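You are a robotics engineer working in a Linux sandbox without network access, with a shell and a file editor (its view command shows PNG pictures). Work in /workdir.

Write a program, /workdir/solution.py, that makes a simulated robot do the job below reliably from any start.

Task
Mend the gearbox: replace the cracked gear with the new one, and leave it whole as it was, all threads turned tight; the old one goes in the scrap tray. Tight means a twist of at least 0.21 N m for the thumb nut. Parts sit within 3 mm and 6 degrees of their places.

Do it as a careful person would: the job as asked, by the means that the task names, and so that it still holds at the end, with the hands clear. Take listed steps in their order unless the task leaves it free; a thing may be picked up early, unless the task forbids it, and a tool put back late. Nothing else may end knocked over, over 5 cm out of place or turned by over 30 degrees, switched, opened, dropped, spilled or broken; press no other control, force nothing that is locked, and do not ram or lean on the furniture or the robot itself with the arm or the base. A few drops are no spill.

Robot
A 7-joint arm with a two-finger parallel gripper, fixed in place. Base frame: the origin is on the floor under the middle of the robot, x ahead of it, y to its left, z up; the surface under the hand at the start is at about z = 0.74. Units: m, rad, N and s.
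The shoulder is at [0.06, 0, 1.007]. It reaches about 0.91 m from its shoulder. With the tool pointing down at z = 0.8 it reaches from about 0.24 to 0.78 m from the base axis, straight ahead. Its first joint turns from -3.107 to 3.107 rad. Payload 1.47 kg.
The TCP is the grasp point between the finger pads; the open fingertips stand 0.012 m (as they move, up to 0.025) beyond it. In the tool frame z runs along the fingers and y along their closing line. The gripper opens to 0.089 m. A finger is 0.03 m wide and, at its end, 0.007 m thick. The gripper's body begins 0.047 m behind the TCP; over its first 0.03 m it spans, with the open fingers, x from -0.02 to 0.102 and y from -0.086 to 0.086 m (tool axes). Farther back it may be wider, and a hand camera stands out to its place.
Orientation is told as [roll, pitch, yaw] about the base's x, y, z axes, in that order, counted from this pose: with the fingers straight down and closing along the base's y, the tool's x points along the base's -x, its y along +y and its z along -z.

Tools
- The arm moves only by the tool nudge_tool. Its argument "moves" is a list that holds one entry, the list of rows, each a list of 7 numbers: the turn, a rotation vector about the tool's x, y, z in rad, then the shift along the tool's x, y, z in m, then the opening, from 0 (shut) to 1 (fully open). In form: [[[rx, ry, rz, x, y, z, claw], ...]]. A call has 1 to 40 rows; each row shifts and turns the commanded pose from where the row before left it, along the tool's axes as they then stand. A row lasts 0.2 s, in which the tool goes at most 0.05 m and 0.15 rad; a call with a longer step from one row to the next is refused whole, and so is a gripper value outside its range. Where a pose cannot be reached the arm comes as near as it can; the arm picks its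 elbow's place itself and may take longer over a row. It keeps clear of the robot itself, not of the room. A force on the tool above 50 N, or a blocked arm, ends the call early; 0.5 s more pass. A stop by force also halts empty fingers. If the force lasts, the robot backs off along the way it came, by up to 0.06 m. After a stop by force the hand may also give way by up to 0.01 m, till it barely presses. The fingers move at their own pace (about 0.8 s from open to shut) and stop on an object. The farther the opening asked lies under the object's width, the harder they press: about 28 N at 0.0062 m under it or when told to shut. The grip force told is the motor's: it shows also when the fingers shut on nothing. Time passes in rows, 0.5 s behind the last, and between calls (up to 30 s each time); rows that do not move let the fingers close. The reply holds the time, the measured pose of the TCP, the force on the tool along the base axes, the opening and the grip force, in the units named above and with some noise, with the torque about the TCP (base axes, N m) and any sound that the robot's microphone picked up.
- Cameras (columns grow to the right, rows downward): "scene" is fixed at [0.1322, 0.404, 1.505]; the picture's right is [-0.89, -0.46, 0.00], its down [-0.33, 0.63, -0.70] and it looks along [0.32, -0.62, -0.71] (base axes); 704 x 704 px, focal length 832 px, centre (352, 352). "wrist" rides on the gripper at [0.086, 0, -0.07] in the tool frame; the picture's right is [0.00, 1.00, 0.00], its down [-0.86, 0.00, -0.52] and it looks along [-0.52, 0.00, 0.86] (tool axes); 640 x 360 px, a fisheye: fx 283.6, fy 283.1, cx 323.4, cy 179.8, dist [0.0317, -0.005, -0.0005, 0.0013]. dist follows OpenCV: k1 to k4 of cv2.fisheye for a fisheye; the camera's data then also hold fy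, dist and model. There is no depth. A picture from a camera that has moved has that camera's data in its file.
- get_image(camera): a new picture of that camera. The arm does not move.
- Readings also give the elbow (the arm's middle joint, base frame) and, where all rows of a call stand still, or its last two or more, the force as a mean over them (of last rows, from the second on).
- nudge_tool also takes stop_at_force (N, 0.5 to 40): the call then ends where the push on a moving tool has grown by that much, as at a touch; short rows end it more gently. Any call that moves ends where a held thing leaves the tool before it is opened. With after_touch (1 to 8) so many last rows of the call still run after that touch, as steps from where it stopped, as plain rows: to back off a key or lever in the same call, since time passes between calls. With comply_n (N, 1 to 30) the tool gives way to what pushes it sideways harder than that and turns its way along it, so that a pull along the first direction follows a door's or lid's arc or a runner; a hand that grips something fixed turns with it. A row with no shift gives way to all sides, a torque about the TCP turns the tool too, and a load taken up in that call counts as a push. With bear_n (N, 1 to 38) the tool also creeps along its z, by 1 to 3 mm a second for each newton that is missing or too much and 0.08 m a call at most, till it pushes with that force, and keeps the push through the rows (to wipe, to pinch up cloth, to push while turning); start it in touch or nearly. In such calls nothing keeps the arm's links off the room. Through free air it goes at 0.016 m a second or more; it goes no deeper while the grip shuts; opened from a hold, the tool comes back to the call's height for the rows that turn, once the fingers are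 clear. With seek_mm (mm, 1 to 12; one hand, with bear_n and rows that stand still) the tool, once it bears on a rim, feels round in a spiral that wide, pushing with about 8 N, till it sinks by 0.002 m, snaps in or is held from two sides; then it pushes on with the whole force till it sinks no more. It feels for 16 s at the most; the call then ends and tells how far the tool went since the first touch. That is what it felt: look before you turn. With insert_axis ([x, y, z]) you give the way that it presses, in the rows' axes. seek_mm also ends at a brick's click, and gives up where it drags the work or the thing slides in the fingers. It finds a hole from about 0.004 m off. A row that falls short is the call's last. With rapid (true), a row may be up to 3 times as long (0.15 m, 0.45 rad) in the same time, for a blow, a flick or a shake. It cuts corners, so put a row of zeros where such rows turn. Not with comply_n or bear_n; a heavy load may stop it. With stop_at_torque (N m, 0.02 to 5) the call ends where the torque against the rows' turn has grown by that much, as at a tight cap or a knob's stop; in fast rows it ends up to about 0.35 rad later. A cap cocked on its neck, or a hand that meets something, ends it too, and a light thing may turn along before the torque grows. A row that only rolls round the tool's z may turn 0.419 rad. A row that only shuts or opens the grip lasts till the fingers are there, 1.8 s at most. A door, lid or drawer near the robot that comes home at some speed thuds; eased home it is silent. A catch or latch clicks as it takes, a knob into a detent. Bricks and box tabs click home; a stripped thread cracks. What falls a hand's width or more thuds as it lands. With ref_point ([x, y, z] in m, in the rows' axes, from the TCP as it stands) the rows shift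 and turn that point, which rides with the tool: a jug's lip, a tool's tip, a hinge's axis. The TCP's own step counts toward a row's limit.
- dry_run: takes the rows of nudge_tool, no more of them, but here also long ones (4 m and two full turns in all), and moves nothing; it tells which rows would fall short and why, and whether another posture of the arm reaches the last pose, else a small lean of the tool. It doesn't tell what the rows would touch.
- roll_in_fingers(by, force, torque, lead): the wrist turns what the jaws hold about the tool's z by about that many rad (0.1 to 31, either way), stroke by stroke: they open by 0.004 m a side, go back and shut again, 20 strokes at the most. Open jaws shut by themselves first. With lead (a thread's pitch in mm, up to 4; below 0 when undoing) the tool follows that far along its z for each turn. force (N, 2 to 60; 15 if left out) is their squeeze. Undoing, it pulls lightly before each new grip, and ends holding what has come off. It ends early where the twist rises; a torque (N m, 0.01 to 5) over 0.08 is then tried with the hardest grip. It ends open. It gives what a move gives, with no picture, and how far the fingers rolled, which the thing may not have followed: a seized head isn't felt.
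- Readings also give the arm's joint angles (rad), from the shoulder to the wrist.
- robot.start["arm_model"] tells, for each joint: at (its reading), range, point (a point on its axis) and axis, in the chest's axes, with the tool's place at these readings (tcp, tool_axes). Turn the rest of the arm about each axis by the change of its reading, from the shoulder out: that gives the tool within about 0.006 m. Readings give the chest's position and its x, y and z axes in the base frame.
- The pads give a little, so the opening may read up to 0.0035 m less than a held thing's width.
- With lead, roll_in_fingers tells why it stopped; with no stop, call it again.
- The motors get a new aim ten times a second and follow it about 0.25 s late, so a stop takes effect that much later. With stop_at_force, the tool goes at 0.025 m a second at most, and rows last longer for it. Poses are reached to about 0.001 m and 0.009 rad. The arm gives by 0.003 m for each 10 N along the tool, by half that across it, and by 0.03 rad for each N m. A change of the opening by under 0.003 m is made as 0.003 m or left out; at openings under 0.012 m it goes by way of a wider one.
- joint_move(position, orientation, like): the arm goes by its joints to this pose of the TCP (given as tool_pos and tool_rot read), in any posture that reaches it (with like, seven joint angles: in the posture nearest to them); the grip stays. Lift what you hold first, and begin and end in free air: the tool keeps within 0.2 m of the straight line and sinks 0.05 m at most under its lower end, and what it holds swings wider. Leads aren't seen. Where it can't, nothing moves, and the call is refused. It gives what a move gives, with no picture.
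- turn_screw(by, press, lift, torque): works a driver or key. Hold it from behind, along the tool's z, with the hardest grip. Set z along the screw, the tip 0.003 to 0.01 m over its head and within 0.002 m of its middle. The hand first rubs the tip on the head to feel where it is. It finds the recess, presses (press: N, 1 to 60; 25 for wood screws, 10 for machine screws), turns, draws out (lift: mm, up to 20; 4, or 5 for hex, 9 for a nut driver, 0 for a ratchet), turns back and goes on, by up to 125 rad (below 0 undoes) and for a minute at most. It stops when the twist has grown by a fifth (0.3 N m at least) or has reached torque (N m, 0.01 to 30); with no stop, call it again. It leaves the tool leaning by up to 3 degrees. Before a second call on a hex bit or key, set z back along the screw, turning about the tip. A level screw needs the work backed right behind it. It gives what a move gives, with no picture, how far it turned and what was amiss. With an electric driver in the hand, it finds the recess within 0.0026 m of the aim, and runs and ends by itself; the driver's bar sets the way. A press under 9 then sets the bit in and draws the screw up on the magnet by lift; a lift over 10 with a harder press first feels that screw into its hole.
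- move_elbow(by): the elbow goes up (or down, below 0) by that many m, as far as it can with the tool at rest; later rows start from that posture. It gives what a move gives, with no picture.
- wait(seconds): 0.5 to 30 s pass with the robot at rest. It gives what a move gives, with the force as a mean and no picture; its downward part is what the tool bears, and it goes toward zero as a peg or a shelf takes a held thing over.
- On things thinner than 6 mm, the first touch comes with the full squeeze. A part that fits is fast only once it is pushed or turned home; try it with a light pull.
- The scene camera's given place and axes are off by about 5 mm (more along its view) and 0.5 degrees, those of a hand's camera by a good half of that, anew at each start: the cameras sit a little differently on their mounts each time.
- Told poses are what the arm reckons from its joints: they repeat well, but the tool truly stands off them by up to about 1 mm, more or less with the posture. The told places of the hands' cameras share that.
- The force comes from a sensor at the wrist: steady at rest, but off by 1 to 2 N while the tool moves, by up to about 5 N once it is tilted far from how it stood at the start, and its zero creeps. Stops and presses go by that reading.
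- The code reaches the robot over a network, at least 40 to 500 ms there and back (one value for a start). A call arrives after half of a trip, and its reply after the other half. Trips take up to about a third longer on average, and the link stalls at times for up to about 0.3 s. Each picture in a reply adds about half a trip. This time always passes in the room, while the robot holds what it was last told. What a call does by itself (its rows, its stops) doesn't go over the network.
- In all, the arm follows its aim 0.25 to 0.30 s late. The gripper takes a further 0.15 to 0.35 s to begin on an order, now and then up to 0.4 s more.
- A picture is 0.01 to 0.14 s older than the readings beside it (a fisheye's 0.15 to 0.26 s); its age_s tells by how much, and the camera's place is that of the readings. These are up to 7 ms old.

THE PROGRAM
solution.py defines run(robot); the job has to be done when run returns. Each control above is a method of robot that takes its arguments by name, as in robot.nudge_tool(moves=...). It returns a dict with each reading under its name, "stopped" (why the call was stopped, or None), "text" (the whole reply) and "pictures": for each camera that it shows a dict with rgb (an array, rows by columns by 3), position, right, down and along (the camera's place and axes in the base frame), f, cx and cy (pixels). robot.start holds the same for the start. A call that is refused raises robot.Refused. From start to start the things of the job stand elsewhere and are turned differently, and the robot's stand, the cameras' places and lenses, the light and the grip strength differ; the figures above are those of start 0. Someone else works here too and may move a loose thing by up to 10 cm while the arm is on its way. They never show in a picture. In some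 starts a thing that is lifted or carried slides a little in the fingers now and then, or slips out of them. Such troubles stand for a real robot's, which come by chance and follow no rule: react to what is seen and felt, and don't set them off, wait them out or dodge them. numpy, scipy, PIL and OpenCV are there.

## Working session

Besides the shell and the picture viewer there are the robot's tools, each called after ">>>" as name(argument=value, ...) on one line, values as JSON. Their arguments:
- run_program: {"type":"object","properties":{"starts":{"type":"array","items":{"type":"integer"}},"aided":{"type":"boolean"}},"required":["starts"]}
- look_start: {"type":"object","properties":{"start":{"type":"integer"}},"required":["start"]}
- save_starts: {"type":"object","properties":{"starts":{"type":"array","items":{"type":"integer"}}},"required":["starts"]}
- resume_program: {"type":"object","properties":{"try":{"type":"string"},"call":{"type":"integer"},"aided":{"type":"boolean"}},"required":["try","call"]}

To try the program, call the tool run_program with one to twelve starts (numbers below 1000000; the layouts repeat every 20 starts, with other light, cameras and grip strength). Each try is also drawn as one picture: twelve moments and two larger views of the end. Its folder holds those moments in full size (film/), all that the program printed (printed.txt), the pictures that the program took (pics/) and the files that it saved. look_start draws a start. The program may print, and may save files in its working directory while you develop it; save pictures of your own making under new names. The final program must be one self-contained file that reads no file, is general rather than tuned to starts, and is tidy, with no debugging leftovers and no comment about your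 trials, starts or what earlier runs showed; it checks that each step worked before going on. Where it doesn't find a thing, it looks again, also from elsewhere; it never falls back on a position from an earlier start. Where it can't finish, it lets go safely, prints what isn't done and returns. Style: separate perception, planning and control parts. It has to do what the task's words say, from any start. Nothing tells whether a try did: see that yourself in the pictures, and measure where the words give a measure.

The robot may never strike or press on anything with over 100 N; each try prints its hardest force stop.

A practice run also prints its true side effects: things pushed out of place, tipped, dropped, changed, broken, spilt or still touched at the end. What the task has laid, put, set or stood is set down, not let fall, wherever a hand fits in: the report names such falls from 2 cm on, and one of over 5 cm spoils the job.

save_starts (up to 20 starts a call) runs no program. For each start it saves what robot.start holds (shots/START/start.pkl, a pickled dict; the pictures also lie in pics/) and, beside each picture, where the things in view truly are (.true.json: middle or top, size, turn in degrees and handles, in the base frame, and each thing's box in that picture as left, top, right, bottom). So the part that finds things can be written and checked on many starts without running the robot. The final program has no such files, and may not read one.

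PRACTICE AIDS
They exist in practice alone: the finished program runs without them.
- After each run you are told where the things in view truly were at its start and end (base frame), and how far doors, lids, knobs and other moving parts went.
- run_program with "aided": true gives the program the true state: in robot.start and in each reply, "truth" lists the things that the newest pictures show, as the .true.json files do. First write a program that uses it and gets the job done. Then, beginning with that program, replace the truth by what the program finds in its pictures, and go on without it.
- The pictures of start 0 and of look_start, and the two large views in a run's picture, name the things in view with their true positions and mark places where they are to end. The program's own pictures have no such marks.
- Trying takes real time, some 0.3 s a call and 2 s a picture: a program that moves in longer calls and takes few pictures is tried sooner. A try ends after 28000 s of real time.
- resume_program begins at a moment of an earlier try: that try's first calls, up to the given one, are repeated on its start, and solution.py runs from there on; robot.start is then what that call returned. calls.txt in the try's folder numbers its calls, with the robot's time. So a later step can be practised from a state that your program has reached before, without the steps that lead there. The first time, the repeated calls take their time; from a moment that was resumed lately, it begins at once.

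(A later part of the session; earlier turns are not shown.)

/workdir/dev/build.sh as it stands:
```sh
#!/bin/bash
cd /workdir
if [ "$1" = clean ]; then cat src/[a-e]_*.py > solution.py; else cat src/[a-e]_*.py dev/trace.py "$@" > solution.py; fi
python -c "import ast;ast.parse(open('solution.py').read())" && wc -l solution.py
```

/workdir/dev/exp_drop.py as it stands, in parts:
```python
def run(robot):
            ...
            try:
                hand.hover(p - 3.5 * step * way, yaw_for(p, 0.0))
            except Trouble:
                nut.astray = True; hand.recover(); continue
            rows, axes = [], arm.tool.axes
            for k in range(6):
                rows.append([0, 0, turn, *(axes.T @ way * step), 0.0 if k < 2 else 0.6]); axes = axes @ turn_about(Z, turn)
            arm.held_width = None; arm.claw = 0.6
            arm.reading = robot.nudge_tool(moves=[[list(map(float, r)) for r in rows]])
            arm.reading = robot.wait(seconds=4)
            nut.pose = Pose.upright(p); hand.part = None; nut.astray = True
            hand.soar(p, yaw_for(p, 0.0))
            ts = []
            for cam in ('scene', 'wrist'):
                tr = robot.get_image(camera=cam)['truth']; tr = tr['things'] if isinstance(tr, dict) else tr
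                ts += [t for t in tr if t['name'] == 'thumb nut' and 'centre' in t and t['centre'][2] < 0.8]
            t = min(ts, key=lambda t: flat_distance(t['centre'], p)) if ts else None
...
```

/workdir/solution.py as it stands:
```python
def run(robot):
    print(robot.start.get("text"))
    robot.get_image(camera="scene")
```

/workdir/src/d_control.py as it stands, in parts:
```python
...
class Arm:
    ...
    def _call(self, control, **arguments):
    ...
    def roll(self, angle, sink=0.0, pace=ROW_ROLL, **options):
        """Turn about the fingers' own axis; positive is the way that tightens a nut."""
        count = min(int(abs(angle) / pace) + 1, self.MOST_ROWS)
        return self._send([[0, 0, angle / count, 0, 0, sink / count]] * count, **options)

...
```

>>> resume_program(try="039_start111", call=170)

```text
start 111: the program ran to its end; ended at 301 s after 1 calls; force stops 0; side effects: gb nut0 is still touched; picture: runs/041_start111/film.png
truly, at the start (base frame, m): new gear middle [0.632, 0.167, 0.762], turned 59.0 degrees; blue gear middle [0.486, 0.26, 0.784], turned -45.0 degrees; green gear middle [0.516, 0.231, 0.789], turned -45.0 degrees; acrylic cover middle [0.486, 0.26, 0.806], turned -45.0 degrees; thumb nut middle [0.421, 0.325, 0.818], turned -45.0 degrees; thumb nut middle [0.552, 0.195, 0.818], turned -45.0 degrees; cracked gear middle [0.457, 0.29, 0.779], turned -45.0 degrees; scrap tray top [0.338, 0.479, 0.744], turned -45.0 degrees; scrap tray middle [0.338, 0.479, 0.755], turned -45.0 degrees
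truly, at the end (base frame, m): new gear middle [0.632, 0.167, 0.762], turned 59.0 degrees; blue gear middle [0.486, 0.26, 0.784], turned -45.0 degrees; green gear middle [0.516, 0.231, 0.789], turned -45.0 degrees; acrylic cover middle [0.487, 0.26, 0.806], turned -45.0 degrees; thumb nut middle [0.294, 0.348, 0.769], turned -134.0 degrees; thumb nut middle [0.607, 0.289, 0.749], turned -103.0 degrees; cracked gear middle [0.457, 0.29, 0.779], turned -45.0 degrees; scrap tray top [0.322, 0.492, 0.744], turned -42.0 degrees; scrap tray middle [0.322, 0.492, 0.755], turned -42.0 degrees; gearbox leaflet middle [0.661, 0.537, 0.873], turned -40.0 degrees
clock: 301.2
tool_pos: [0.2794, 0.3346, 0.7726]
tool_rot: [-0.002, 1.251, -2.36]
ft_force: [0.2, -1.0, -1.1]
ft_torque: [0.07, -0.03, 0.11]
grip_width: 0.0284
gripper_force: 28.1
joint angles: [3.026, -0.698, -2.203, 2.916, -3.053, 1.485, 2.588]
elbow: [0.2749, 0.0182, 1.2121]
joints allow a turn about the tool's z of: [0.349, -5.585]
chest position: [0.0001, -0.0001, 1.007]
chest axes: [[1.0, 0.0, 0.0], [0.0, 1.0, 0.0], [0.0, 0.0, 1.0]]
stops so far: 1, the hardest at 50 N
```

>>> resume_program(try="039_start111", call=163)

```text
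start 111: the program ran to its end; ended at 282 s after 1 calls; force stops 1, the hardest at 50 N; side effects: none; picture: runs/042_start111/film.png
truly, at the start (base frame, m): new gear middle [0.632, 0.167, 0.762], turned 59.0 degrees; blue gear middle [0.486, 0.26, 0.784], turned -45.0 degrees; green gear middle [0.516, 0.231, 0.789], turned -45.0 degrees; acrylic cover middle [0.486, 0.26, 0.806], turned -45.0 degrees; thumb nut middle [0.421, 0.325, 0.818], turned -45.0 degrees; thumb nut middle [0.552, 0.195, 0.818], turned -45.0 degrees; cracked gear middle [0.457, 0.29, 0.779], turned -45.0 degrees; scrap tray top [0.338, 0.479, 0.744], turned -45.0 degrees; scrap tray middle [0.338, 0.479, 0.755], turned -45.0 degrees
truly, at the end (base frame, m): new gear middle [0.632, 0.167, 0.762], turned 59.0 degrees; blue gear middle [0.486, 0.26, 0.784], turned -45.0 degrees; green gear middle [0.516, 0.231, 0.789], turned -45.0 degrees; acrylic cover middle [0.487, 0.26, 0.806], turned -45.0 degrees; thumb nut middle [0.377, 0.43, 0.748], turned -40.0 degrees; thumb nut middle [0.607, 0.289, 0.749], turned -103.0 degrees; cracked gear middle [0.457, 0.29, 0.779], turned -45.0 degrees; scrap tray top [0.322, 0.492, 0.744], turned -42.0 degrees; scrap tray middle [0.322, 0.492, 0.755], turned -42.0 degrees; gearbox leaflet middle [0.661, 0.537, 0.873], turned -40.0 degrees
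clock: 282.2
tool_pos: [0.3811, 0.4256, 0.7663]
tool_rot: [-0.004, 0.0, -0.784]
ft_force: [-0.1, -0.3, 0.0]
ft_torque: [0.03, -0.01, -0.01]
grip_width: 0.044
gripper_force: 0.1
joint angles: [0.829, 0.508, 0.099, 1.981, -0.077, 0.661, -1.381]
elbow: [0.1829, 0.1422, 1.2381]
joints allow a turn about the tool's z of: [5.061, -2.269]
chest position: [0.0001, -0.0001, 1.007]
chest axes: [[1.0, 0.0, 0.0], [0.0, 1.0, 0.0], [0.0, 0.0, 1.0]]
stops so far: 1, the hardest at 50 N
```

>>> resume_program(try="039_start111", call=160)

```text
start 111: the program ran to its end; ended at 271 s after 1 calls; force stops 1, the hardest at 50 N; side effects: none; picture: runs/043_start111/film.png
truly, at the start (base frame, m): new gear middle [0.632, 0.167, 0.762], turned 59.0 degrees; blue gear middle [0.486, 0.26, 0.784], turned -45.0 degrees; green gear middle [0.516, 0.231, 0.789], turned -45.0 degrees; acrylic cover middle [0.486, 0.26, 0.806], turned -45.0 degrees; thumb nut middle [0.421, 0.325, 0.818], turned -45.0 degrees; thumb nut middle [0.552, 0.195, 0.818], turned -45.0 degrees; cracked gear middle [0.457, 0.29, 0.779], turned -45.0 degrees; scrap tray top [0.338, 0.479, 0.744], turned -45.0 degrees; scrap tray middle [0.338, 0.479, 0.755], turned -45.0 degrees
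truly, at the end (base frame, m): new gear middle [0.632, 0.167, 0.762], turned 59.0 degrees; blue gear middle [0.486, 0.26, 0.784], turned -45.0 degrees; green gear middle [0.516, 0.231, 0.789], turned -45.0 degrees; acrylic cover middle [0.487, 0.26, 0.806], turned -45.0 degrees; thumb nut middle [0.377, 0.43, 0.748], turned -40.0 degrees; thumb nut middle [0.607, 0.289, 0.749], turned -103.0 degrees; cracked gear middle [0.457, 0.29, 0.779], turned -45.0 degrees; scrap tray top [0.322, 0.492, 0.744], turned -42.0 degrees; scrap tray middle [0.322, 0.492, 0.755], turned -42.0 degrees; gearbox leaflet middle [0.661, 0.537, 0.873], turned -40.0 degrees
taken
```

>>> resume_program(try="039_start111", call=139)

```text
start 111: the program ran to its end; ended at 245 s after 1 calls; force stops 1, the hardest at 50 N; side effects: none; picture: runs/044_start111/film.png
truly, at the start (base frame, m): new gear middle [0.632, 0.167, 0.762], turned 59.0 degrees; blue gear middle [0.486, 0.26, 0.784], turned -45.0 degrees; green gear middle [0.516, 0.231, 0.789], turned -45.0 degrees; acrylic cover middle [0.486, 0.26, 0.806], turned -45.0 degrees; thumb nut middle [0.421, 0.325, 0.818], turned -45.0 degrees; thumb nut middle [0.552, 0.195, 0.818], turned -45.0 degrees; cracked gear middle [0.457, 0.29, 0.779], turned -45.0 degrees; scrap tray top [0.338, 0.479, 0.744], turned -45.0 degrees; scrap tray middle [0.338, 0.479, 0.755], turned -45.0 degrees
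truly, at the end (base frame, m): new gear middle [0.632, 0.167, 0.762], turned 59.0 degrees; blue gear middle [0.486, 0.26, 0.784], turned -45.0 degrees; green gear middle [0.516, 0.231, 0.789], turned -45.0 degrees; acrylic cover middle [0.487, 0.26, 0.806], turned -45.0 degrees; thumb nut middle [0.375, 0.428, 0.753], turned -25.0 degrees; thumb nut middle [0.607, 0.289, 0.749], turned -103.0 degrees; cracked gear middle [0.457, 0.29, 0.779], turned -45.0 degrees; scrap tray top [0.323, 0.492, 0.744], turned -41.0 degrees; scrap tray middle [0.323, 0.492, 0.755], turned -41.0 degrees; gearbox leaflet middle [0.661, 0.537, 0.873], turned -40.0 degrees
clock: 244.8
tool_pos: [0.4764, 0.4198, 0.8657]
tool_rot: [-0.002, 0.002, -1.836]
ft_force: [0.1, -0.6, -0.2]
ft_torque: [0.08, 0.02, 0.0]
grip_width: 0.0
gripper_force: 22.1
joint angles: [0.775, 0.503, 0.017, 1.658, -0.007, 0.981, -0.511]
elbow: [0.1929, 0.1322, 1.2381]
joints allow a turn about the tool's z of: [4.014, -2.967]
chest position: [0.0001, -0.0001, 1.007]
chest axes: [[1.0, 0.0, 0.0], [0.0, 1.0, 0.0], [0.0, 0.0, 1.0]]
stops so far: 1, the hardest at 50 N
stopped in row 7: the held thing left the tool; the commanded pose is now the measured one
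```

>>> resume_program(try="039_start111", call=100)

```text
start 111: the program ran to its end; ended at 170 s after 1 calls; force stops 1, the hardest at 50 N; side effects: none; picture: runs/045_start111/film.png
truly, at the start (base frame, m): new gear middle [0.632, 0.167, 0.762], turned 59.0 degrees; blue gear middle [0.486, 0.26, 0.784], turned -45.0 degrees; green gear middle [0.516, 0.231, 0.789], turned -45.0 degrees; acrylic cover middle [0.486, 0.26, 0.806], turned -45.0 degrees; thumb nut middle [0.421, 0.325, 0.818], turned -45.0 degrees; thumb nut middle [0.552, 0.195, 0.818], turned -45.0 degrees; cracked gear middle [0.457, 0.29, 0.779], turned -45.0 degrees; scrap tray top [0.338, 0.479, 0.744], turned -45.0 degrees; scrap tray middle [0.338, 0.479, 0.755], turned -45.0 degrees
truly, at the end (base frame, m): new gear middle [0.632, 0.167, 0.762], turned 59.0 degrees; blue gear middle [0.486, 0.26, 0.784], turned -45.0 degrees; green gear middle [0.516, 0.231, 0.789], turned -45.0 degrees; acrylic cover middle [0.487, 0.26, 0.806], turned -45.0 degrees; thumb nut middle [0.421, 0.325, 0.82], turned -89.0 degrees; thumb nut middle [0.607, 0.289, 0.749], turned -103.0 degrees; cracked gear middle [0.457, 0.29, 0.779], turned -45.0 degrees; scrap tray top [0.338, 0.479, 0.744], turned -45.0 degrees; scrap tray middle [0.338, 0.479, 0.755], turned -45.0 degrees; gearbox leaflet middle [0.661, 0.537, 0.873], turned -40.0 degrees
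clock: 169.7
tool_pos: [0.4206, 0.3246, 0.8422]
tool_rot: [-0.002, -0.004, 1.128]
ft_force: [0.0, -0.2, 0.0]
mean force: [0.08, -0.42, -0.02]
ft_torque: [0.03, 0.0, 0.0]
grip_width: 0.0436
gripper_force: 0.0
joint angles: [1.098, 0.234, -0.374, 2.155, 0.122, 0.768, 2.66]
elbow: [0.13, 0.0939, 1.2809]
joints allow a turn about the tool's z of: [1.047, -5.934]
chest position: [0.0001, -0.0001, 1.007]
chest axes: [[1.0, 0.0, 0.0], [0.0, 1.0, 0.0], [0.0, 0.0, 1.0]]
stops so far: 1, the hardest at 50 N
```

```bash
cd /workdir && awk '$1>=70 && $1<=146' runs/039_start111/calls.txt | sed 's/nudge_tool/n/' | tr '\n' ';'
```

```text
70 116.4 s n;71 117.8 s n;72 118.5 s n;73 120.2 s n;74 124.0 s n;75 124.7 s n;76 126.5 s n;77 129.8 s n;78 131.4 s n;79 133.0 s n;80 134.0 s n;81 135.4 s n;82 137.4 s n;83 141.6 s n;84 143.9 s n;85 145.3 s n;86 146.5 s n;87 147.9 s n;88 147.9 s get_image;89 148.8 s n;90 150.8 s n;91 153.2 s n;92 154.3 s n;93 155.1 s n;94 156.9 s n;95 157.7 s n;96 159.6 s n;97 160.9 s n;98 164.2 s n;99 165.9 s n;100 169.7 s n;101 170.4 s n;102 172.2 s n;103 175.7 s n;104 176.9 s n;105 180.7 s n;106 181.7 s n;107 182.4 s n;108 183.8 s n;109 187.2 s n;110 188.4 s n;111 192.4 s n;112 193.2 s n;113 195.1 s n;114 198.4 s n;115 200.0 s n;116 203.8 s n;117 204.6 s n;118 206.6 s n;119 209.9 s n;120 211.3 s n;121 212.1 s n;122 213.3 s n;123 217.2 s n;124 218.0 s n;125 218.8 s n;126 220.7 s n;127 224.1 s n;128 225.5 s n;129 226.2 s n;130 227.4 s n;131 231.2 s n;132 232.0 s n;133 233.7 s n;134 237.1 s n;135 238.5 s n;136 240.1 s n;137 241.1 s n;138 242.7 s n;139 244.8 s n;140 246.2 s n;141 247.4 s n;142 249.0 s n;143 250.2 s n;144 251.8 s n;145 251.8 s get_image;146 253.2 s n;
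```

>>> resume_program(try="039_start111", call=41)

```text
start 111: the program ran to its end; ended at 55 s after 1 calls; force stops 0; side effects: gb nut1 is still touched; picture: runs/046_start111/film.png
truly, at the start (base frame, m): new gear middle [0.632, 0.167, 0.762], turned 59.0 degrees; blue gear middle [0.486, 0.26, 0.784], turned -45.0 degrees; green gear middle [0.516, 0.231, 0.789], turned -45.0 degrees; acrylic cover middle [0.486, 0.26, 0.806], turned -45.0 degrees; thumb nut middle [0.421, 0.325, 0.818], turned -45.0 degrees; thumb nut middle [0.552, 0.195, 0.818], turned -45.0 degrees; cracked gear middle [0.457, 0.29, 0.779], turned -45.0 degrees; scrap tray top [0.338, 0.479, 0.744], turned -45.0 degrees; scrap tray middle [0.338, 0.479, 0.755], turned -45.0 degrees
truly, at the end (base frame, m): new gear middle [0.632, 0.167, 0.762], turned 59.0 degrees; blue gear middle [0.486, 0.26, 0.784], turned -45.0 degrees; green gear middle [0.516, 0.231, 0.789], turned -45.0 degrees; acrylic cover middle [0.486, 0.26, 0.806], turned -45.0 degrees; thumb nut middle [0.421, 0.325, 0.818], turned -45.0 degrees; thumb nut middle [0.552, 0.195, 0.819], turned -19.0 degrees; cracked gear middle [0.457, 0.29, 0.779], turned -45.0 degrees; gearbox leaflet middle [0.661, 0.537, 0.873], turned -40.0 degrees; scrap tray middle [0.338, 0.479, 0.755], turned -45.0 degrees
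clock: 55.0
tool_pos: [0.5509, 0.1954, 0.8376]
tool_rot: [-0.002, -0.004, 1.224]
ft_force: [-0.1, -0.2, 0.1]
ft_torque: [0.03, -0.02, -0.02]
grip_width: 0.03
gripper_force: 28.1
joint angles: [0.803, 0.387, -0.456, 1.977, 0.23, 0.824, 2.136]
elbow: [0.1839, 0.0952, 1.2611]
joints allow a turn about the tool's z of: [1.396, -5.934]
chest position: [0.0001, -0.0001, 1.007]
chest axes: [[1.0, 0.0, 0.0], [0.0, 1.0, 0.0], [0.0, 0.0, 1.0]]
```

>>> resume_program(try="039_start111", call=97)

```text
start 111: the program ran to its end; ended at 161 s after 1 calls; force stops 1, the hardest at 50 N; side effects: gb nut0 is still touched; picture: runs/047_start111/film.png
truly, at the start (base frame, m): new gear middle [0.632, 0.167, 0.762], turned 59.0 degrees; blue gear middle [0.486, 0.26, 0.784], turned -45.0 degrees; green gear middle [0.516, 0.231, 0.789], turned -45.0 degrees; acrylic cover middle [0.486, 0.26, 0.806], turned -45.0 degrees; thumb nut middle [0.421, 0.325, 0.818], turned -45.0 degrees; thumb nut middle [0.552, 0.195, 0.818], turned -45.0 degrees; cracked gear middle [0.457, 0.29, 0.779], turned -45.0 degrees; scrap tray top [0.338, 0.479, 0.744], turned -45.0 degrees; scrap tray middle [0.338, 0.479, 0.755], turned -45.0 degrees
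truly, at the end (base frame, m): new gear middle [0.632, 0.167, 0.762], turned 59.0 degrees; blue gear middle [0.486, 0.26, 0.784], turned -45.0 degrees; green gear middle [0.516, 0.231, 0.789], turned -45.0 degrees; acrylic cover middle [0.487, 0.26, 0.806], turned -45.0 degrees; thumb nut middle [0.421, 0.325, 0.819], turned -40.0 degrees; thumb nut middle [0.607, 0.289, 0.749], turned -103.0 degrees; cracked gear middle [0.457, 0.29, 0.779], turned -45.0 degrees; scrap tray top [0.338, 0.479, 0.744], turned -45.0 degrees; scrap tray middle [0.338, 0.479, 0.755], turned -45.0 degrees; gearbox leaflet middle [0.661, 0.537, 0.873], turned -40.0 degrees
clock: 160.9
tool_pos: [0.4209, 0.3257, 0.8352]
tool_rot: [0.003, 0.0, 1.192]
ft_force: [5.0, 4.6, -2.1]
ft_torque: [0.21, 0.07, 0.04]
grip_width: 0.0284
gripper_force: 28.1
joint angles: [1.178, 0.262, -0.457, 2.152, 0.171, 0.761, 2.559]
elbow: [0.1279, 0.1032, 1.2781]
joints allow a turn about the tool's z of: [0.524, -5.76]
chest position: [0.0003, 0.0001, 1.007]
chest axes: [[1.0, 0.0, -0.0002], [0.0, 1.0, -0.0002], [0.0002, 0.0002, 1.0]]
stops so far: 1, the hardest at 50 N
stopped in row 4: the force on the tool passed its limit at 50 N (the readings are from after the stop); the commanded pose is now the measured one
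```

```bash
cd /workdir && cat dev/exp_break.py; cat runs/032_start73/printed.txt runs/033_start73/printed.txt | cut -c1-250; grep -n "force on the tool\|50 N" runs/031_start73/trace.txt | cut -c1-300 | head; grep -n -A14 "> unscrew" runs/031_start73/trace.txt | cut -c1-240 | head -70
```

```text
def run(robot):
    arm = Arm(robot); arm.claw = 0.0
    def show(tag, s):
        r = arm.reading
        print(tag, np.round(np.array(r['tool_pos'])*1e3, 1), r['tool_rot'], r['ft_force'], r['ft_torque'], r['grip_width'], (s or '')[:70])
    show('start', None)
    lead = THREAD_PITCH / (2 * np.pi)
    if MODE == 'slow':
        for _ in range(4):
            show('slow', arm.roll(-0.12, sink=-0.12 * lead, pace=0.041))
    a = -WRIST_LIMIT - arm.wrist
    show('fast', arm.roll(a, sink=a * lead))
start [478.  -67.9 838.7] [0.0, 0.0, 0.231] [-1.3, 0.1, 0.6] [-0.11, 0.0, 0.0] 0.0293 
fast [479.2 -67.3 836.1] [0.0, 0.0, 0.328] [3.8, 1.0, 0.1] [0.01, -0.08, 0.07] 0.0284 stopped in row 2: the force on the tool passed its limit at 50 N (the 
start [478.  -67.9 838.7] [0.0, 0.0, 0.231] [-1.3, 0.1, 0.6] [-0.11, 0.0, 0.0] 0.0293 
slow [478.4 -67.7 838.6] [0.002, 0.0, 0.349] [-0.1, -0.6, 0.2] [0.12, -0.01, -0.02] 0.0288 
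slow [478.4 -67.7 838.7] [0.001, 0.0, 0.476] [-0.2, -0.3, 0.1] [0.03, -0.04, -0.03] 0.0288 
slow [478.4 -67.6 838.7] [0.001, 0.0, 0.592] [-0.2, -0.1, 0.1] [0.01, -0.03, 0.01] 0.0288 
slow [478.4 -67.6 838.7] [0.002, 0.0, 0.709] [-0.1, 0.1, 0.0] [0.01, -0.01, 0.0] 0.0288 
fast [478.  -68.  839.8] [0.0, -0.002, -0.545] [0.5, -0.5, 0.2] [0.03, -0.01, 0.02] 0.0288 
85:        #26 18r {'stop_at_force': 4.0} t40 p[478.2, -250.8, 851.6] r[-0.002, 0.001, -1.686] F[0.3, 0.0, 0.1] Tz0.0 w0.0000 q-0.8 0.2 0.3 2.1 -0.1 0.8 -1.9 stopped in row 12: the force on the tool changed by as much as was asked; the commanded pose now lies on the r 
86:        #27 8r {'stop_at_force': 4.0} t41 p[478.3, -250.9, 851.6] r[-0.002, 0.001, -1.686] F[-0.3, 0.1, 0.7] Tz-0.01 w0.0000 q-0.8 0.2 0.3 2.1 -0.1 0.8 -1.9 stopped in row 3: the force on the tool changed by as much as was asked; the commanded pose now lies on the ro 
88:        #29 35r {'stop_at_force': 2.5} t45 p[478.3, -251.0, 851.7] r[-0.002, 0.001, -1.686] F[-0.3, -0.1, 0.3] Tz0.0 w0.0000 q-0.8 0.2 0.3 2.1 -0.1 0.8 -1.9 stopped in row 6: the force on the tool changed by as much as was asked; the commanded pose now lies on the ro 
89:        #30 30r {'stop_at_force': 2.5} t46 p[478.3, -251.0, 851.7] r[-0.002, 0.001, -1.686] F[-0.1, -0.2, 0.3] Tz0.0 w0.0000 q-0.8 0.2 0.3 2.1 -0.1 0.8 -1.9 stopped in row 3: the force on the tool changed by as much as was asked; the commanded pose now lies on the ro 
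203:          #63 5r {'stop_at_force': 8} t123 p[477.6, -251.1, 843.7] r[0.002, 0.002, -0.928] F[-0.1, 1.1, 0.0] Tz0.03 w0.0293 q-0.9 0.2 0.4 2.1 -0.1 0.8 -2.7 stopped in row 4: the force on the tool changed by as much as was asked; the commanded pose now lies on the ro 
239:        #83 11r {'stop_at_force': 3.0} t168 p[577.5, -260.4, 769.0] r[0.002, -0.004, 3.137] F[0.1, -0.1, 0.3] Tz0.0 w0.0297 q-0.6 0.6 0.1 1.8 -0.1 0.8 -0.4 stopped in row 9: the force on the tool changed by as much as was asked; the commanded pose now lies on the ro 
268:          #95 14r  t187 p[479.2, -67.2, 836.2] r[0.0, 0.0, 0.328] F[3.8, 1.0, 0.1] Tz0.07 w0.0284 q0.0 0.1 -0.2 2.4 0.0 0.7 2.6 stopped in row 2: the force on the tool passed its limit at 50 N (the readings are from after the stop); the c ['stops so far: 1, the hardest at 50 N']
269:        < stroke stopped in row 2: the force on the tool passed its limit at 50 N (the readings are from after the stop); the commanded pose is now the measured one
271:          #96 1r  t188 p[478.0, -67.9, 838.3] r[0.0, 0.0, 0.33] F[1.11, -0.05, -1.89] Tz-0.01 w0.0436 q0.0 0.1 -0.2 2.4 0.0 0.7 2.6  ['stops so far: 1, the hardest at 50 N']
272:          #97 3r  t190 p[478.3, -67.7, 839.4] r[0.0, 0.0, 0.227] F[-0.04, -0.24, -0.07] Tz-0.01 w0.0436 q0.0 0.1 -0.2 2.4 0.0 0.7 2.7  ['stops so far: 1, the hardest at 50 N']
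154:      > unscrew(nut at the green gear)
155-        #33 1r  t53 p[478.1, -250.6, 862.6] r[-0.002, 0.001, -1.686] F[-0.04, 0.03, -0.13] Tz-0.01 w0.0444 q-0.8 0.2 0.3 2.1 -0.1 0.8 -1.9  
156-        > face_nut(nut at the green gear, 2.7500)
157-          #34 12r  t56 p[478.5, -250.8, 862.9] r[0.004, 0.0, 0.061] F[-0.1, 0.0, -0.1] Tz-0.01 w0.0444 q-0.3 0.2 -0.2 2.1 0.1 0.8 2.5  
158-          #35 4r  t58 p[477.8, -252.5, 863.2] r[-0.002, 0.007, -0.143] F[0.1, 0.3, 0.0] Tz0.0 w0.0444 q-0.3 0.2 -0.3 2.1 0.1 0.8 2.7  
159-          #36 3r  t60 p[477.7, -252.4, 863.1] r[-0.002, 0.007, -0.152] F[0.04, 0.07, -0.05] Tz-0.01 w0.0444 q-0.3 0.2 -0.3 2.1 0.1 0.8 2.7  
160-        < face_nut -0.0500
161-        > come_over(nut at the green gear)
162-          #37 1r {'stop_at_force': 6.0} t61 p[477.5, -252.4, 859.3] r[-0.002, 0.0, -0.157] F[-0.2, -0.3, 0.0] Tz-0.01 w0.0444 q-0.3 0.2 -0.3 2.1 0.1 0.8 2.7  
163-        > close_on(nut at the green gear)
164-          #38 6r {'stop_at_force': 6.0} t63 p[477.6, -252.1, 838.7] r[-0.002, 0.002, -0.156] F[0.1, 0.2, 0.1] Tz0.0 w0.0444 q-0.4 0.2 -0.2 2.1 0.1 0.8 2.7  
165-          #39 1r  t65 p[477.8, -251.7, 839.2] r[0.0, 0.002, -0.156] F[0.13, 1.03, 0.33] Tz0.03 w0.0297 q-0.4 0.2 -0.2 2.1 0.1 0.8 2.7  
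166-        > stroke(nut at the green gear, -2.7500)
167-          #40 14r  t69 p[478.1, -251.7, 840.2] r[-0.002, 0.0, -0.932] F[2.1, 2.0, -0.3] Tz-0.02 w0.0297 q-1.0 0.3 0.4 2.1 -0.2 0.8 -2.6  
168-        > rewind(nut at the green gear, 2.7500)
--
255:      > unscrew(nut at the new gear)
256-        #88 1r  t174 p[577.8, -260.0, 862.6] r[0.002, -0.004, 3.137] F[-0.09, -0.21, -0.11] Tz0.0 w0.0449 q-0.6 0.5 0.2 1.7 -0.1 1.0 -0.4  
257-        > face_nut(nut at the new gear, 2.7500)
258-          #89 5r  t176 p[577.6, -260.3, 862.7] r[-0.002, -0.003, 1.201] F[-0.5, 0.0, 0.0] Tz-0.02 w0.0449 q-0.3 0.5 -0.2 1.7 0.1 1.0 1.4  
259-          #90 11r  t180 p[477.8, -67.8, 862.9] r[0.0, 0.0, 0.229] F[-0.1, -0.1, -0.3] Tz-0.01 w0.0449 q0.0 -0.0 -0.2 2.4 -0.0 0.8 2.8  
260-          #91 3r  t181 p[477.9, -67.8, 862.9] r[0.0, 0.0, 0.231] F[-0.08, -0.35, -0.08] Tz0.0 w0.0449 q0.0 -0.0 -0.2 2.4 0.0 0.8 2.8  
261-        < face_nut -0.0800
262-        > come_over(nut at the new gear)
263-          #92 1r {'stop_at_force': 6.0} t182 p[478.1, -67.9, 859.7] r[0.0, 0.0, 0.231] F[0.0, -0.2, 0.0] Tz0.0 w0.0449 q0.0 0.0 -0.2 2.4 0.0 0.8 2.8  
264-        > close_on(nut at the new gear)
265-          #93 6r {'stop_at_force': 6.0} t184 p[477.4, -68.3, 838.5] r[0.0, 0.0, 0.231] F[0.0, -0.1, 0.0] Tz0.0 w0.0449 q0.0 0.1 -0.2 2.4 0.0 0.7 2.7  
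266-          #94 1r  t186 p[477.9, -67.8, 838.8] r[0.0, 0.0, 0.231] F[-0.6, -0.07, 0.3] Tz0.0 w0.0293 q0.0 0.1 -0.2 2.4 0.0 0.7 2.7  
267-        > stroke(nut at the new gear, -2.7500)
268-          #95 14r  t187 p[479.2, -67.2, 836.2] r[0.0, 0.0, 0.328] F[3.8, 1.0, 0.1] Tz0.07 w0.0284 q0.0 0.1 -0.2 2.4 0.0 0.7 2.6 stopped in row 2: the force on the tool passed its limit at 50 N (the readings are from after the stop); the
269-        < stroke stopped in row 2: the force on the tool passed its limit at 50 N (the readings are from after the stop); the commanded pose is now the measured one
```

```bash
cd /workdir && cat > dev/exp_break2.py <<'E'


def run(robot):
    arm = Arm(robot); arm.claw = 0.0
    def show(tag, s):
        r = arm.reading
        print(tag, np.round(np.array(r['tool_pos'])*1e3, 1), r['tool_rot'], r['ft_force'], r['ft_torque'], r['grip_width'], r['gripper_force'], (s or '')[:90])
    show('start', None)
    lead = THREAD_PITCH / (2 * np.pi)
    if MODE == 'same':
        show('slow', arm.roll(-0.45, sink=-0.45 * lead, pace=0.04))
    if MODE == 'steps':
        for _ in range(16):
            show('step', arm.roll(-0.02, sink=-0.02 * lead, pace=0.04))
    if MODE == 'rif':
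        arm._call(robot.roll_in_fingers, by=-0.5, force=FORCE, lead=-1.25)
        show('rif', None); print(arm.reading['text'][-400:])
    if MODE == 'saf':
        show('saf', arm.roll(-0.45, sink=-0.45 * lead, pace=0.04, stop_at_force=12))
    if MODE == 'comply':
        show('comply', arm.roll(-0.45, sink=-0.45 * lead, pace=0.04, comply_n=5))
    robot.get_image(camera='wrist')
E
(cat src/[a-e]_*.py dev/exp_break2.py; echo "MODE='same'") > solution.py
```

```text
(no output)
```

>>> resume_program(try="039_start111", call=96)

```text
start 111: the program ran to its end; ended at 163 s after 2 calls; force stops 0; side effects: gb nut0 is still touched; picture: runs/048_start111/film.png
truly, at the start (base frame, m): new gear middle [0.632, 0.167, 0.762], turned 59.0 degrees; blue gear middle [0.486, 0.26, 0.784], turned -45.0 degrees; green gear middle [0.516, 0.231, 0.789], turned -45.0 degrees; acrylic cover middle [0.486, 0.26, 0.806], turned -45.0 degrees; thumb nut middle [0.421, 0.325, 0.818], turned -45.0 degrees; thumb nut middle [0.552, 0.195, 0.818], turned -45.0 degrees; cracked gear middle [0.457, 0.29, 0.779], turned -45.0 degrees; scrap tray top [0.338, 0.479, 0.744], turned -45.0 degrees; scrap tray middle [0.338, 0.479, 0.755], turned -45.0 degrees
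truly, at the end (base frame, m): new gear middle [0.632, 0.167, 0.762], turned 59.0 degrees; blue gear middle [0.486, 0.26, 0.784], turned -45.0 degrees; green gear middle [0.516, 0.231, 0.789], turned -45.0 degrees; acrylic cover middle [0.486, 0.26, 0.806], turned -45.0 degrees; thumb nut middle [0.421, 0.325, 0.819], turned -19.0 degrees; thumb nut middle [0.607, 0.289, 0.749], turned -103.0 degrees; cracked gear middle [0.457, 0.29, 0.779], turned -45.0 degrees; scrap tray middle [0.338, 0.479, 0.755], turned -45.0 degrees; gearbox leaflet middle [0.661, 0.537, 0.873], turned -40.0 degrees
start [420.4 324.6 838.2] [0.0, 0.0, 1.122] [-0.5, -1.4, 2.5] [-0.06, -0.16, 0.07] 0.0288 28.1 
slow [420.9 324.5 838.3] [0.002, 0.0, 1.577] [-0.4, -0.8, 2.8] [-0.01, -0.03, -0.02] 0.0288 27.7
```

```bash
cd /workdir && (cat src/[a-e]_*.py dev/exp_break2.py; echo "MODE='steps'") > solution.py
```

```text
(no output)
```

>>> resume_program(try="039_start111", call=96)

```text
start 111: the program ran to its end; ended at 172 s after 17 calls; force stops 0; side effects: gb nut0 is still touched; picture: runs/049_start111/film.png
truly, at the start (base frame, m): new gear middle [0.632, 0.167, 0.762], turned 59.0 degrees; blue gear middle [0.486, 0.26, 0.784], turned -45.0 degrees; green gear middle [0.516, 0.231, 0.789], turned -45.0 degrees; acrylic cover middle [0.486, 0.26, 0.806], turned -45.0 degrees; thumb nut middle [0.421, 0.325, 0.818], turned -45.0 degrees; thumb nut middle [0.552, 0.195, 0.818], turned -45.0 degrees; cracked gear middle [0.457, 0.29, 0.779], turned -45.0 degrees; scrap tray top [0.338, 0.479, 0.744], turned -45.0 degrees; scrap tray middle [0.338, 0.479, 0.755], turned -45.0 degrees
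truly, at the end (base frame, m): new gear middle [0.632, 0.167, 0.762], turned 59.0 degrees; blue gear middle [0.486, 0.26, 0.784], turned -45.0 degrees; green gear middle [0.516, 0.231, 0.789], turned -45.0 degrees; acrylic cover middle [0.486, 0.26, 0.806], turned -45.0 degrees; thumb nut middle [0.421, 0.325, 0.819], turned -26.0 degrees; thumb nut middle [0.607, 0.289, 0.749], turned -103.0 degrees; cracked gear middle [0.457, 0.29, 0.779], turned -45.0 degrees; scrap tray top [0.338, 0.479, 0.744], turned -45.0 degrees; scrap tray middle [0.338, 0.479, 0.755], turned -45.0 degrees; gearbox leaflet middle [0.661, 0.537, 0.873], turned -40.0 degrees
start [420.4 324.6 838.2] [0.0, 0.0, 1.122] [-0.5, -1.4, 2.5] [-0.06, -0.16, 0.07] 0.0288 28.1 
step [420.4 324.6 838.2] [0.0, 0.0, 1.139] [0.4, -0.6, 0.6] [0.2, 0.1, -0.06] 0.0288 27.7 
step [420.5 324.6 838.2] [0.0, 0.0, 1.161] [0.3, -0.6, 0.5] [0.21, 0.14, -0.05] 0.0288 28.1 
step [420.5 324.6 838.2] [0.0, 0.0, 1.185] [0.4, -0.4, 0.3] [0.03, 0.01, -0.04] 0.0288 27.6 
step [420.5 324.6 838.2] [0.0, 0.0, 1.203] [0.3, -0.6, 0.0] [0.12, 0.03, -0.04] 0.0288 28.1 
step [420.5 324.6 838.2] [0.0, 0.0, 1.22] [-0.6, -0.8, 2.6] [0.01, -0.01, 0.0] 0.0288 28.8 
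step [420.5 324.6 838.2] [0.0, 0.0, 1.241] [-0.1, -1.0, 2.6] [0.04, 0.01, -0.01] 0.0288 27.7 
step [420.6 324.6 838.3] [0.0, 0.0, 1.262] [-0.3, -1.6, 2.6] [0.09, 0.0, -0.03] 0.0288 28.1 
step [420.6 324.6 838.3] [0.0, 0.002, 1.283] [-0.2, -1.5, 2.9] [0.06, 0.0, -0.03] 0.0288 27.9 
step [420.6 324.6 838.3] [0.0, 0.002, 1.304] [-0.3, -1.4, 2.8] [0.04, 0.0, -0.03] 0.0288 27.8 
step [420.6 324.6 838.3] [0.0, 0.002, 1.325] [-0.3, -1.5, 2.8] [0.08, 0.01, -0.04] 0.0288 28.6 
step [420.6 324.6 838.3] [0.0, 0.002, 1.34] [-0.2, -1.3, 2.9] [0.04, 0.05, -0.03] 0.0288 27.8 
step [420.6 324.6 838.3] [0.0, 0.002, 1.361] [-0.9, -1.4, 2.9] [0.07, -0.06, -0.04] 0.0284 28.0 
step [420.7 324.6 838.3] [0.0, 0.002, 1.386] [-0.5, -0.9, 3.0] [0.03, 0.01, -0.03] 0.0284 28.1 
step [420.7 324.5 838.3] [-0.002, 0.002, 1.401] [-1.0, -1.1, 2.8] [0.07, -0.06, -0.03] 0.0284 27.8 
step [420.7 324.5 838.3] [-0.002, 0.001, 1.421] [-0.9, -1.1, 3.0] [0.06, -0.02, -0.03] 0.0284 27.9 
step [420.7 324.5 838.3] [-0.002, 0.002, 1.44] [-0.5, -1.0, 3.0] [0.03, -0.01, -0.03] 0.0284 28.4
```

```bash
cd /workdir && dev/build.sh clean && md5sum solution.py runs/039_start110/solution.py runs/034_start100/solution.py && python -c "import solution; print(solution.run)" && grep -n "open(\|pickle\|truth\|imwrite\|imread\|TODO\|debug" solution.py; tail -12 solution.py; for d in runs/034_start10? runs/039_start11?; do echo "$d slipped=$(grep -c 'slipped out' $d/printed.txt) slid=$(grep -c 'has slid' $d/printed.txt) other=$(grep Trouble $d/printed.txt | grep -vc 'slipped out\|has slid') | $(tail -1 $d/printed.txt | cut -c1-110)"; done
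```

```text
2011 solution.py
0ff9a0b6dea9327f0a20623ade31e206  solution.py
0ff9a0b6dea9327f0a20623ade31e206  runs/039_start110/solution.py
0ff9a0b6dea9327f0a20623ade31e206  runs/034_start100/solution.py
<function run at 0x7f8c746fe160>
            if self.stroke(nut, WRIST_LIMIT, pace=pace, stop_at_torque=0.12):
                break
        self.layout.mount(nut)
        self.rewind(nut, -0.5)
        if not any(arm.tighten(TIGHT) for _ in range(4)):
            raise Trouble(f"the {nut.name} does not get tight")
        hand.let_go()
        self.scout.check_home(nut)


def run(robot):
    Job(robot).run()
runs/034_start100 slipped=1 slid=0 other=0 | The gearbox is mended.
runs/034_start101 slipped=0 slid=0 other=0 | The gearbox is mended.
runs/034_start102 slipped=1 slid=1 other=0 | The gearbox is mended.
runs/034_start103 slipped=3 slid=0 other=0 | The gearbox is mended.
runs/034_start104 slipped=2 slid=0 other=0 | The gearbox is mended.
runs/034_start105 slipped=0 slid=0 other=0 | The gearbox is mended.
runs/034_start106 slipped=1 slid=0 other=0 | The gearbox is mended.
runs/034_start107 slipped=0 slid=0 other=0 | The gearbox is mended.
runs/034_start108 slipped=0 slid=0 other=0 | The gearbox is mended.
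runs/034_start109 slipped=1 slid=0 other=16 | Not done: screw on the nut at the green gear; screw on the nut at the new gear; see that the cracked gear is s
runs/039_start110 slipped=4 slid=0 other=1 | The gearbox is mended.
runs/039_start111 slipped=1 slid=1 other=0 | The gearbox is mended.
runs/039_start112 slipped=0 slid=0 other=0 | The gearbox is mended.
runs/039_start113 slipped=0 slid=0 other=0 | The gearbox is mended.
runs/039_start114 slipped=0 slid=0 other=0 | The gearbox is mended.
runs/039_start115 slipped=2 slid=0 other=0 | The gearbox is mended.
runs/039_start116 slipped=0 slid=0 other=0 | The gearbox is mended.
runs/039_start117 slipped=0 slid=0 other=0 | The gearbox is mended.
runs/039_start118 slipped=2 slid=0 other=0 | The gearbox is mended.
runs/039_start119 slipped=2 slid=1 other=0 | The gearbox is mended.
```

View /workdir/runs/039_start110/film.png

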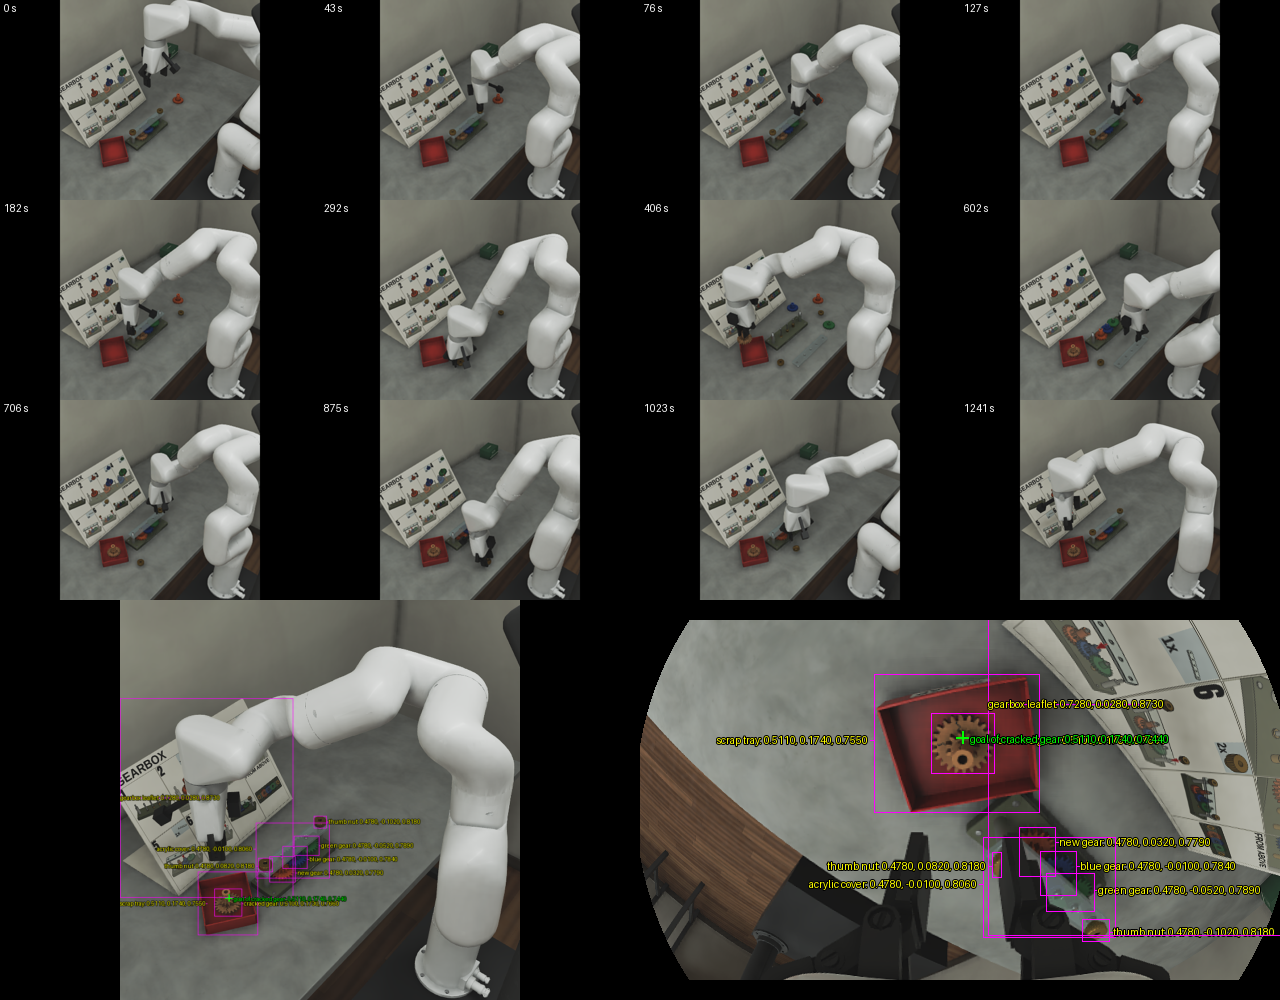

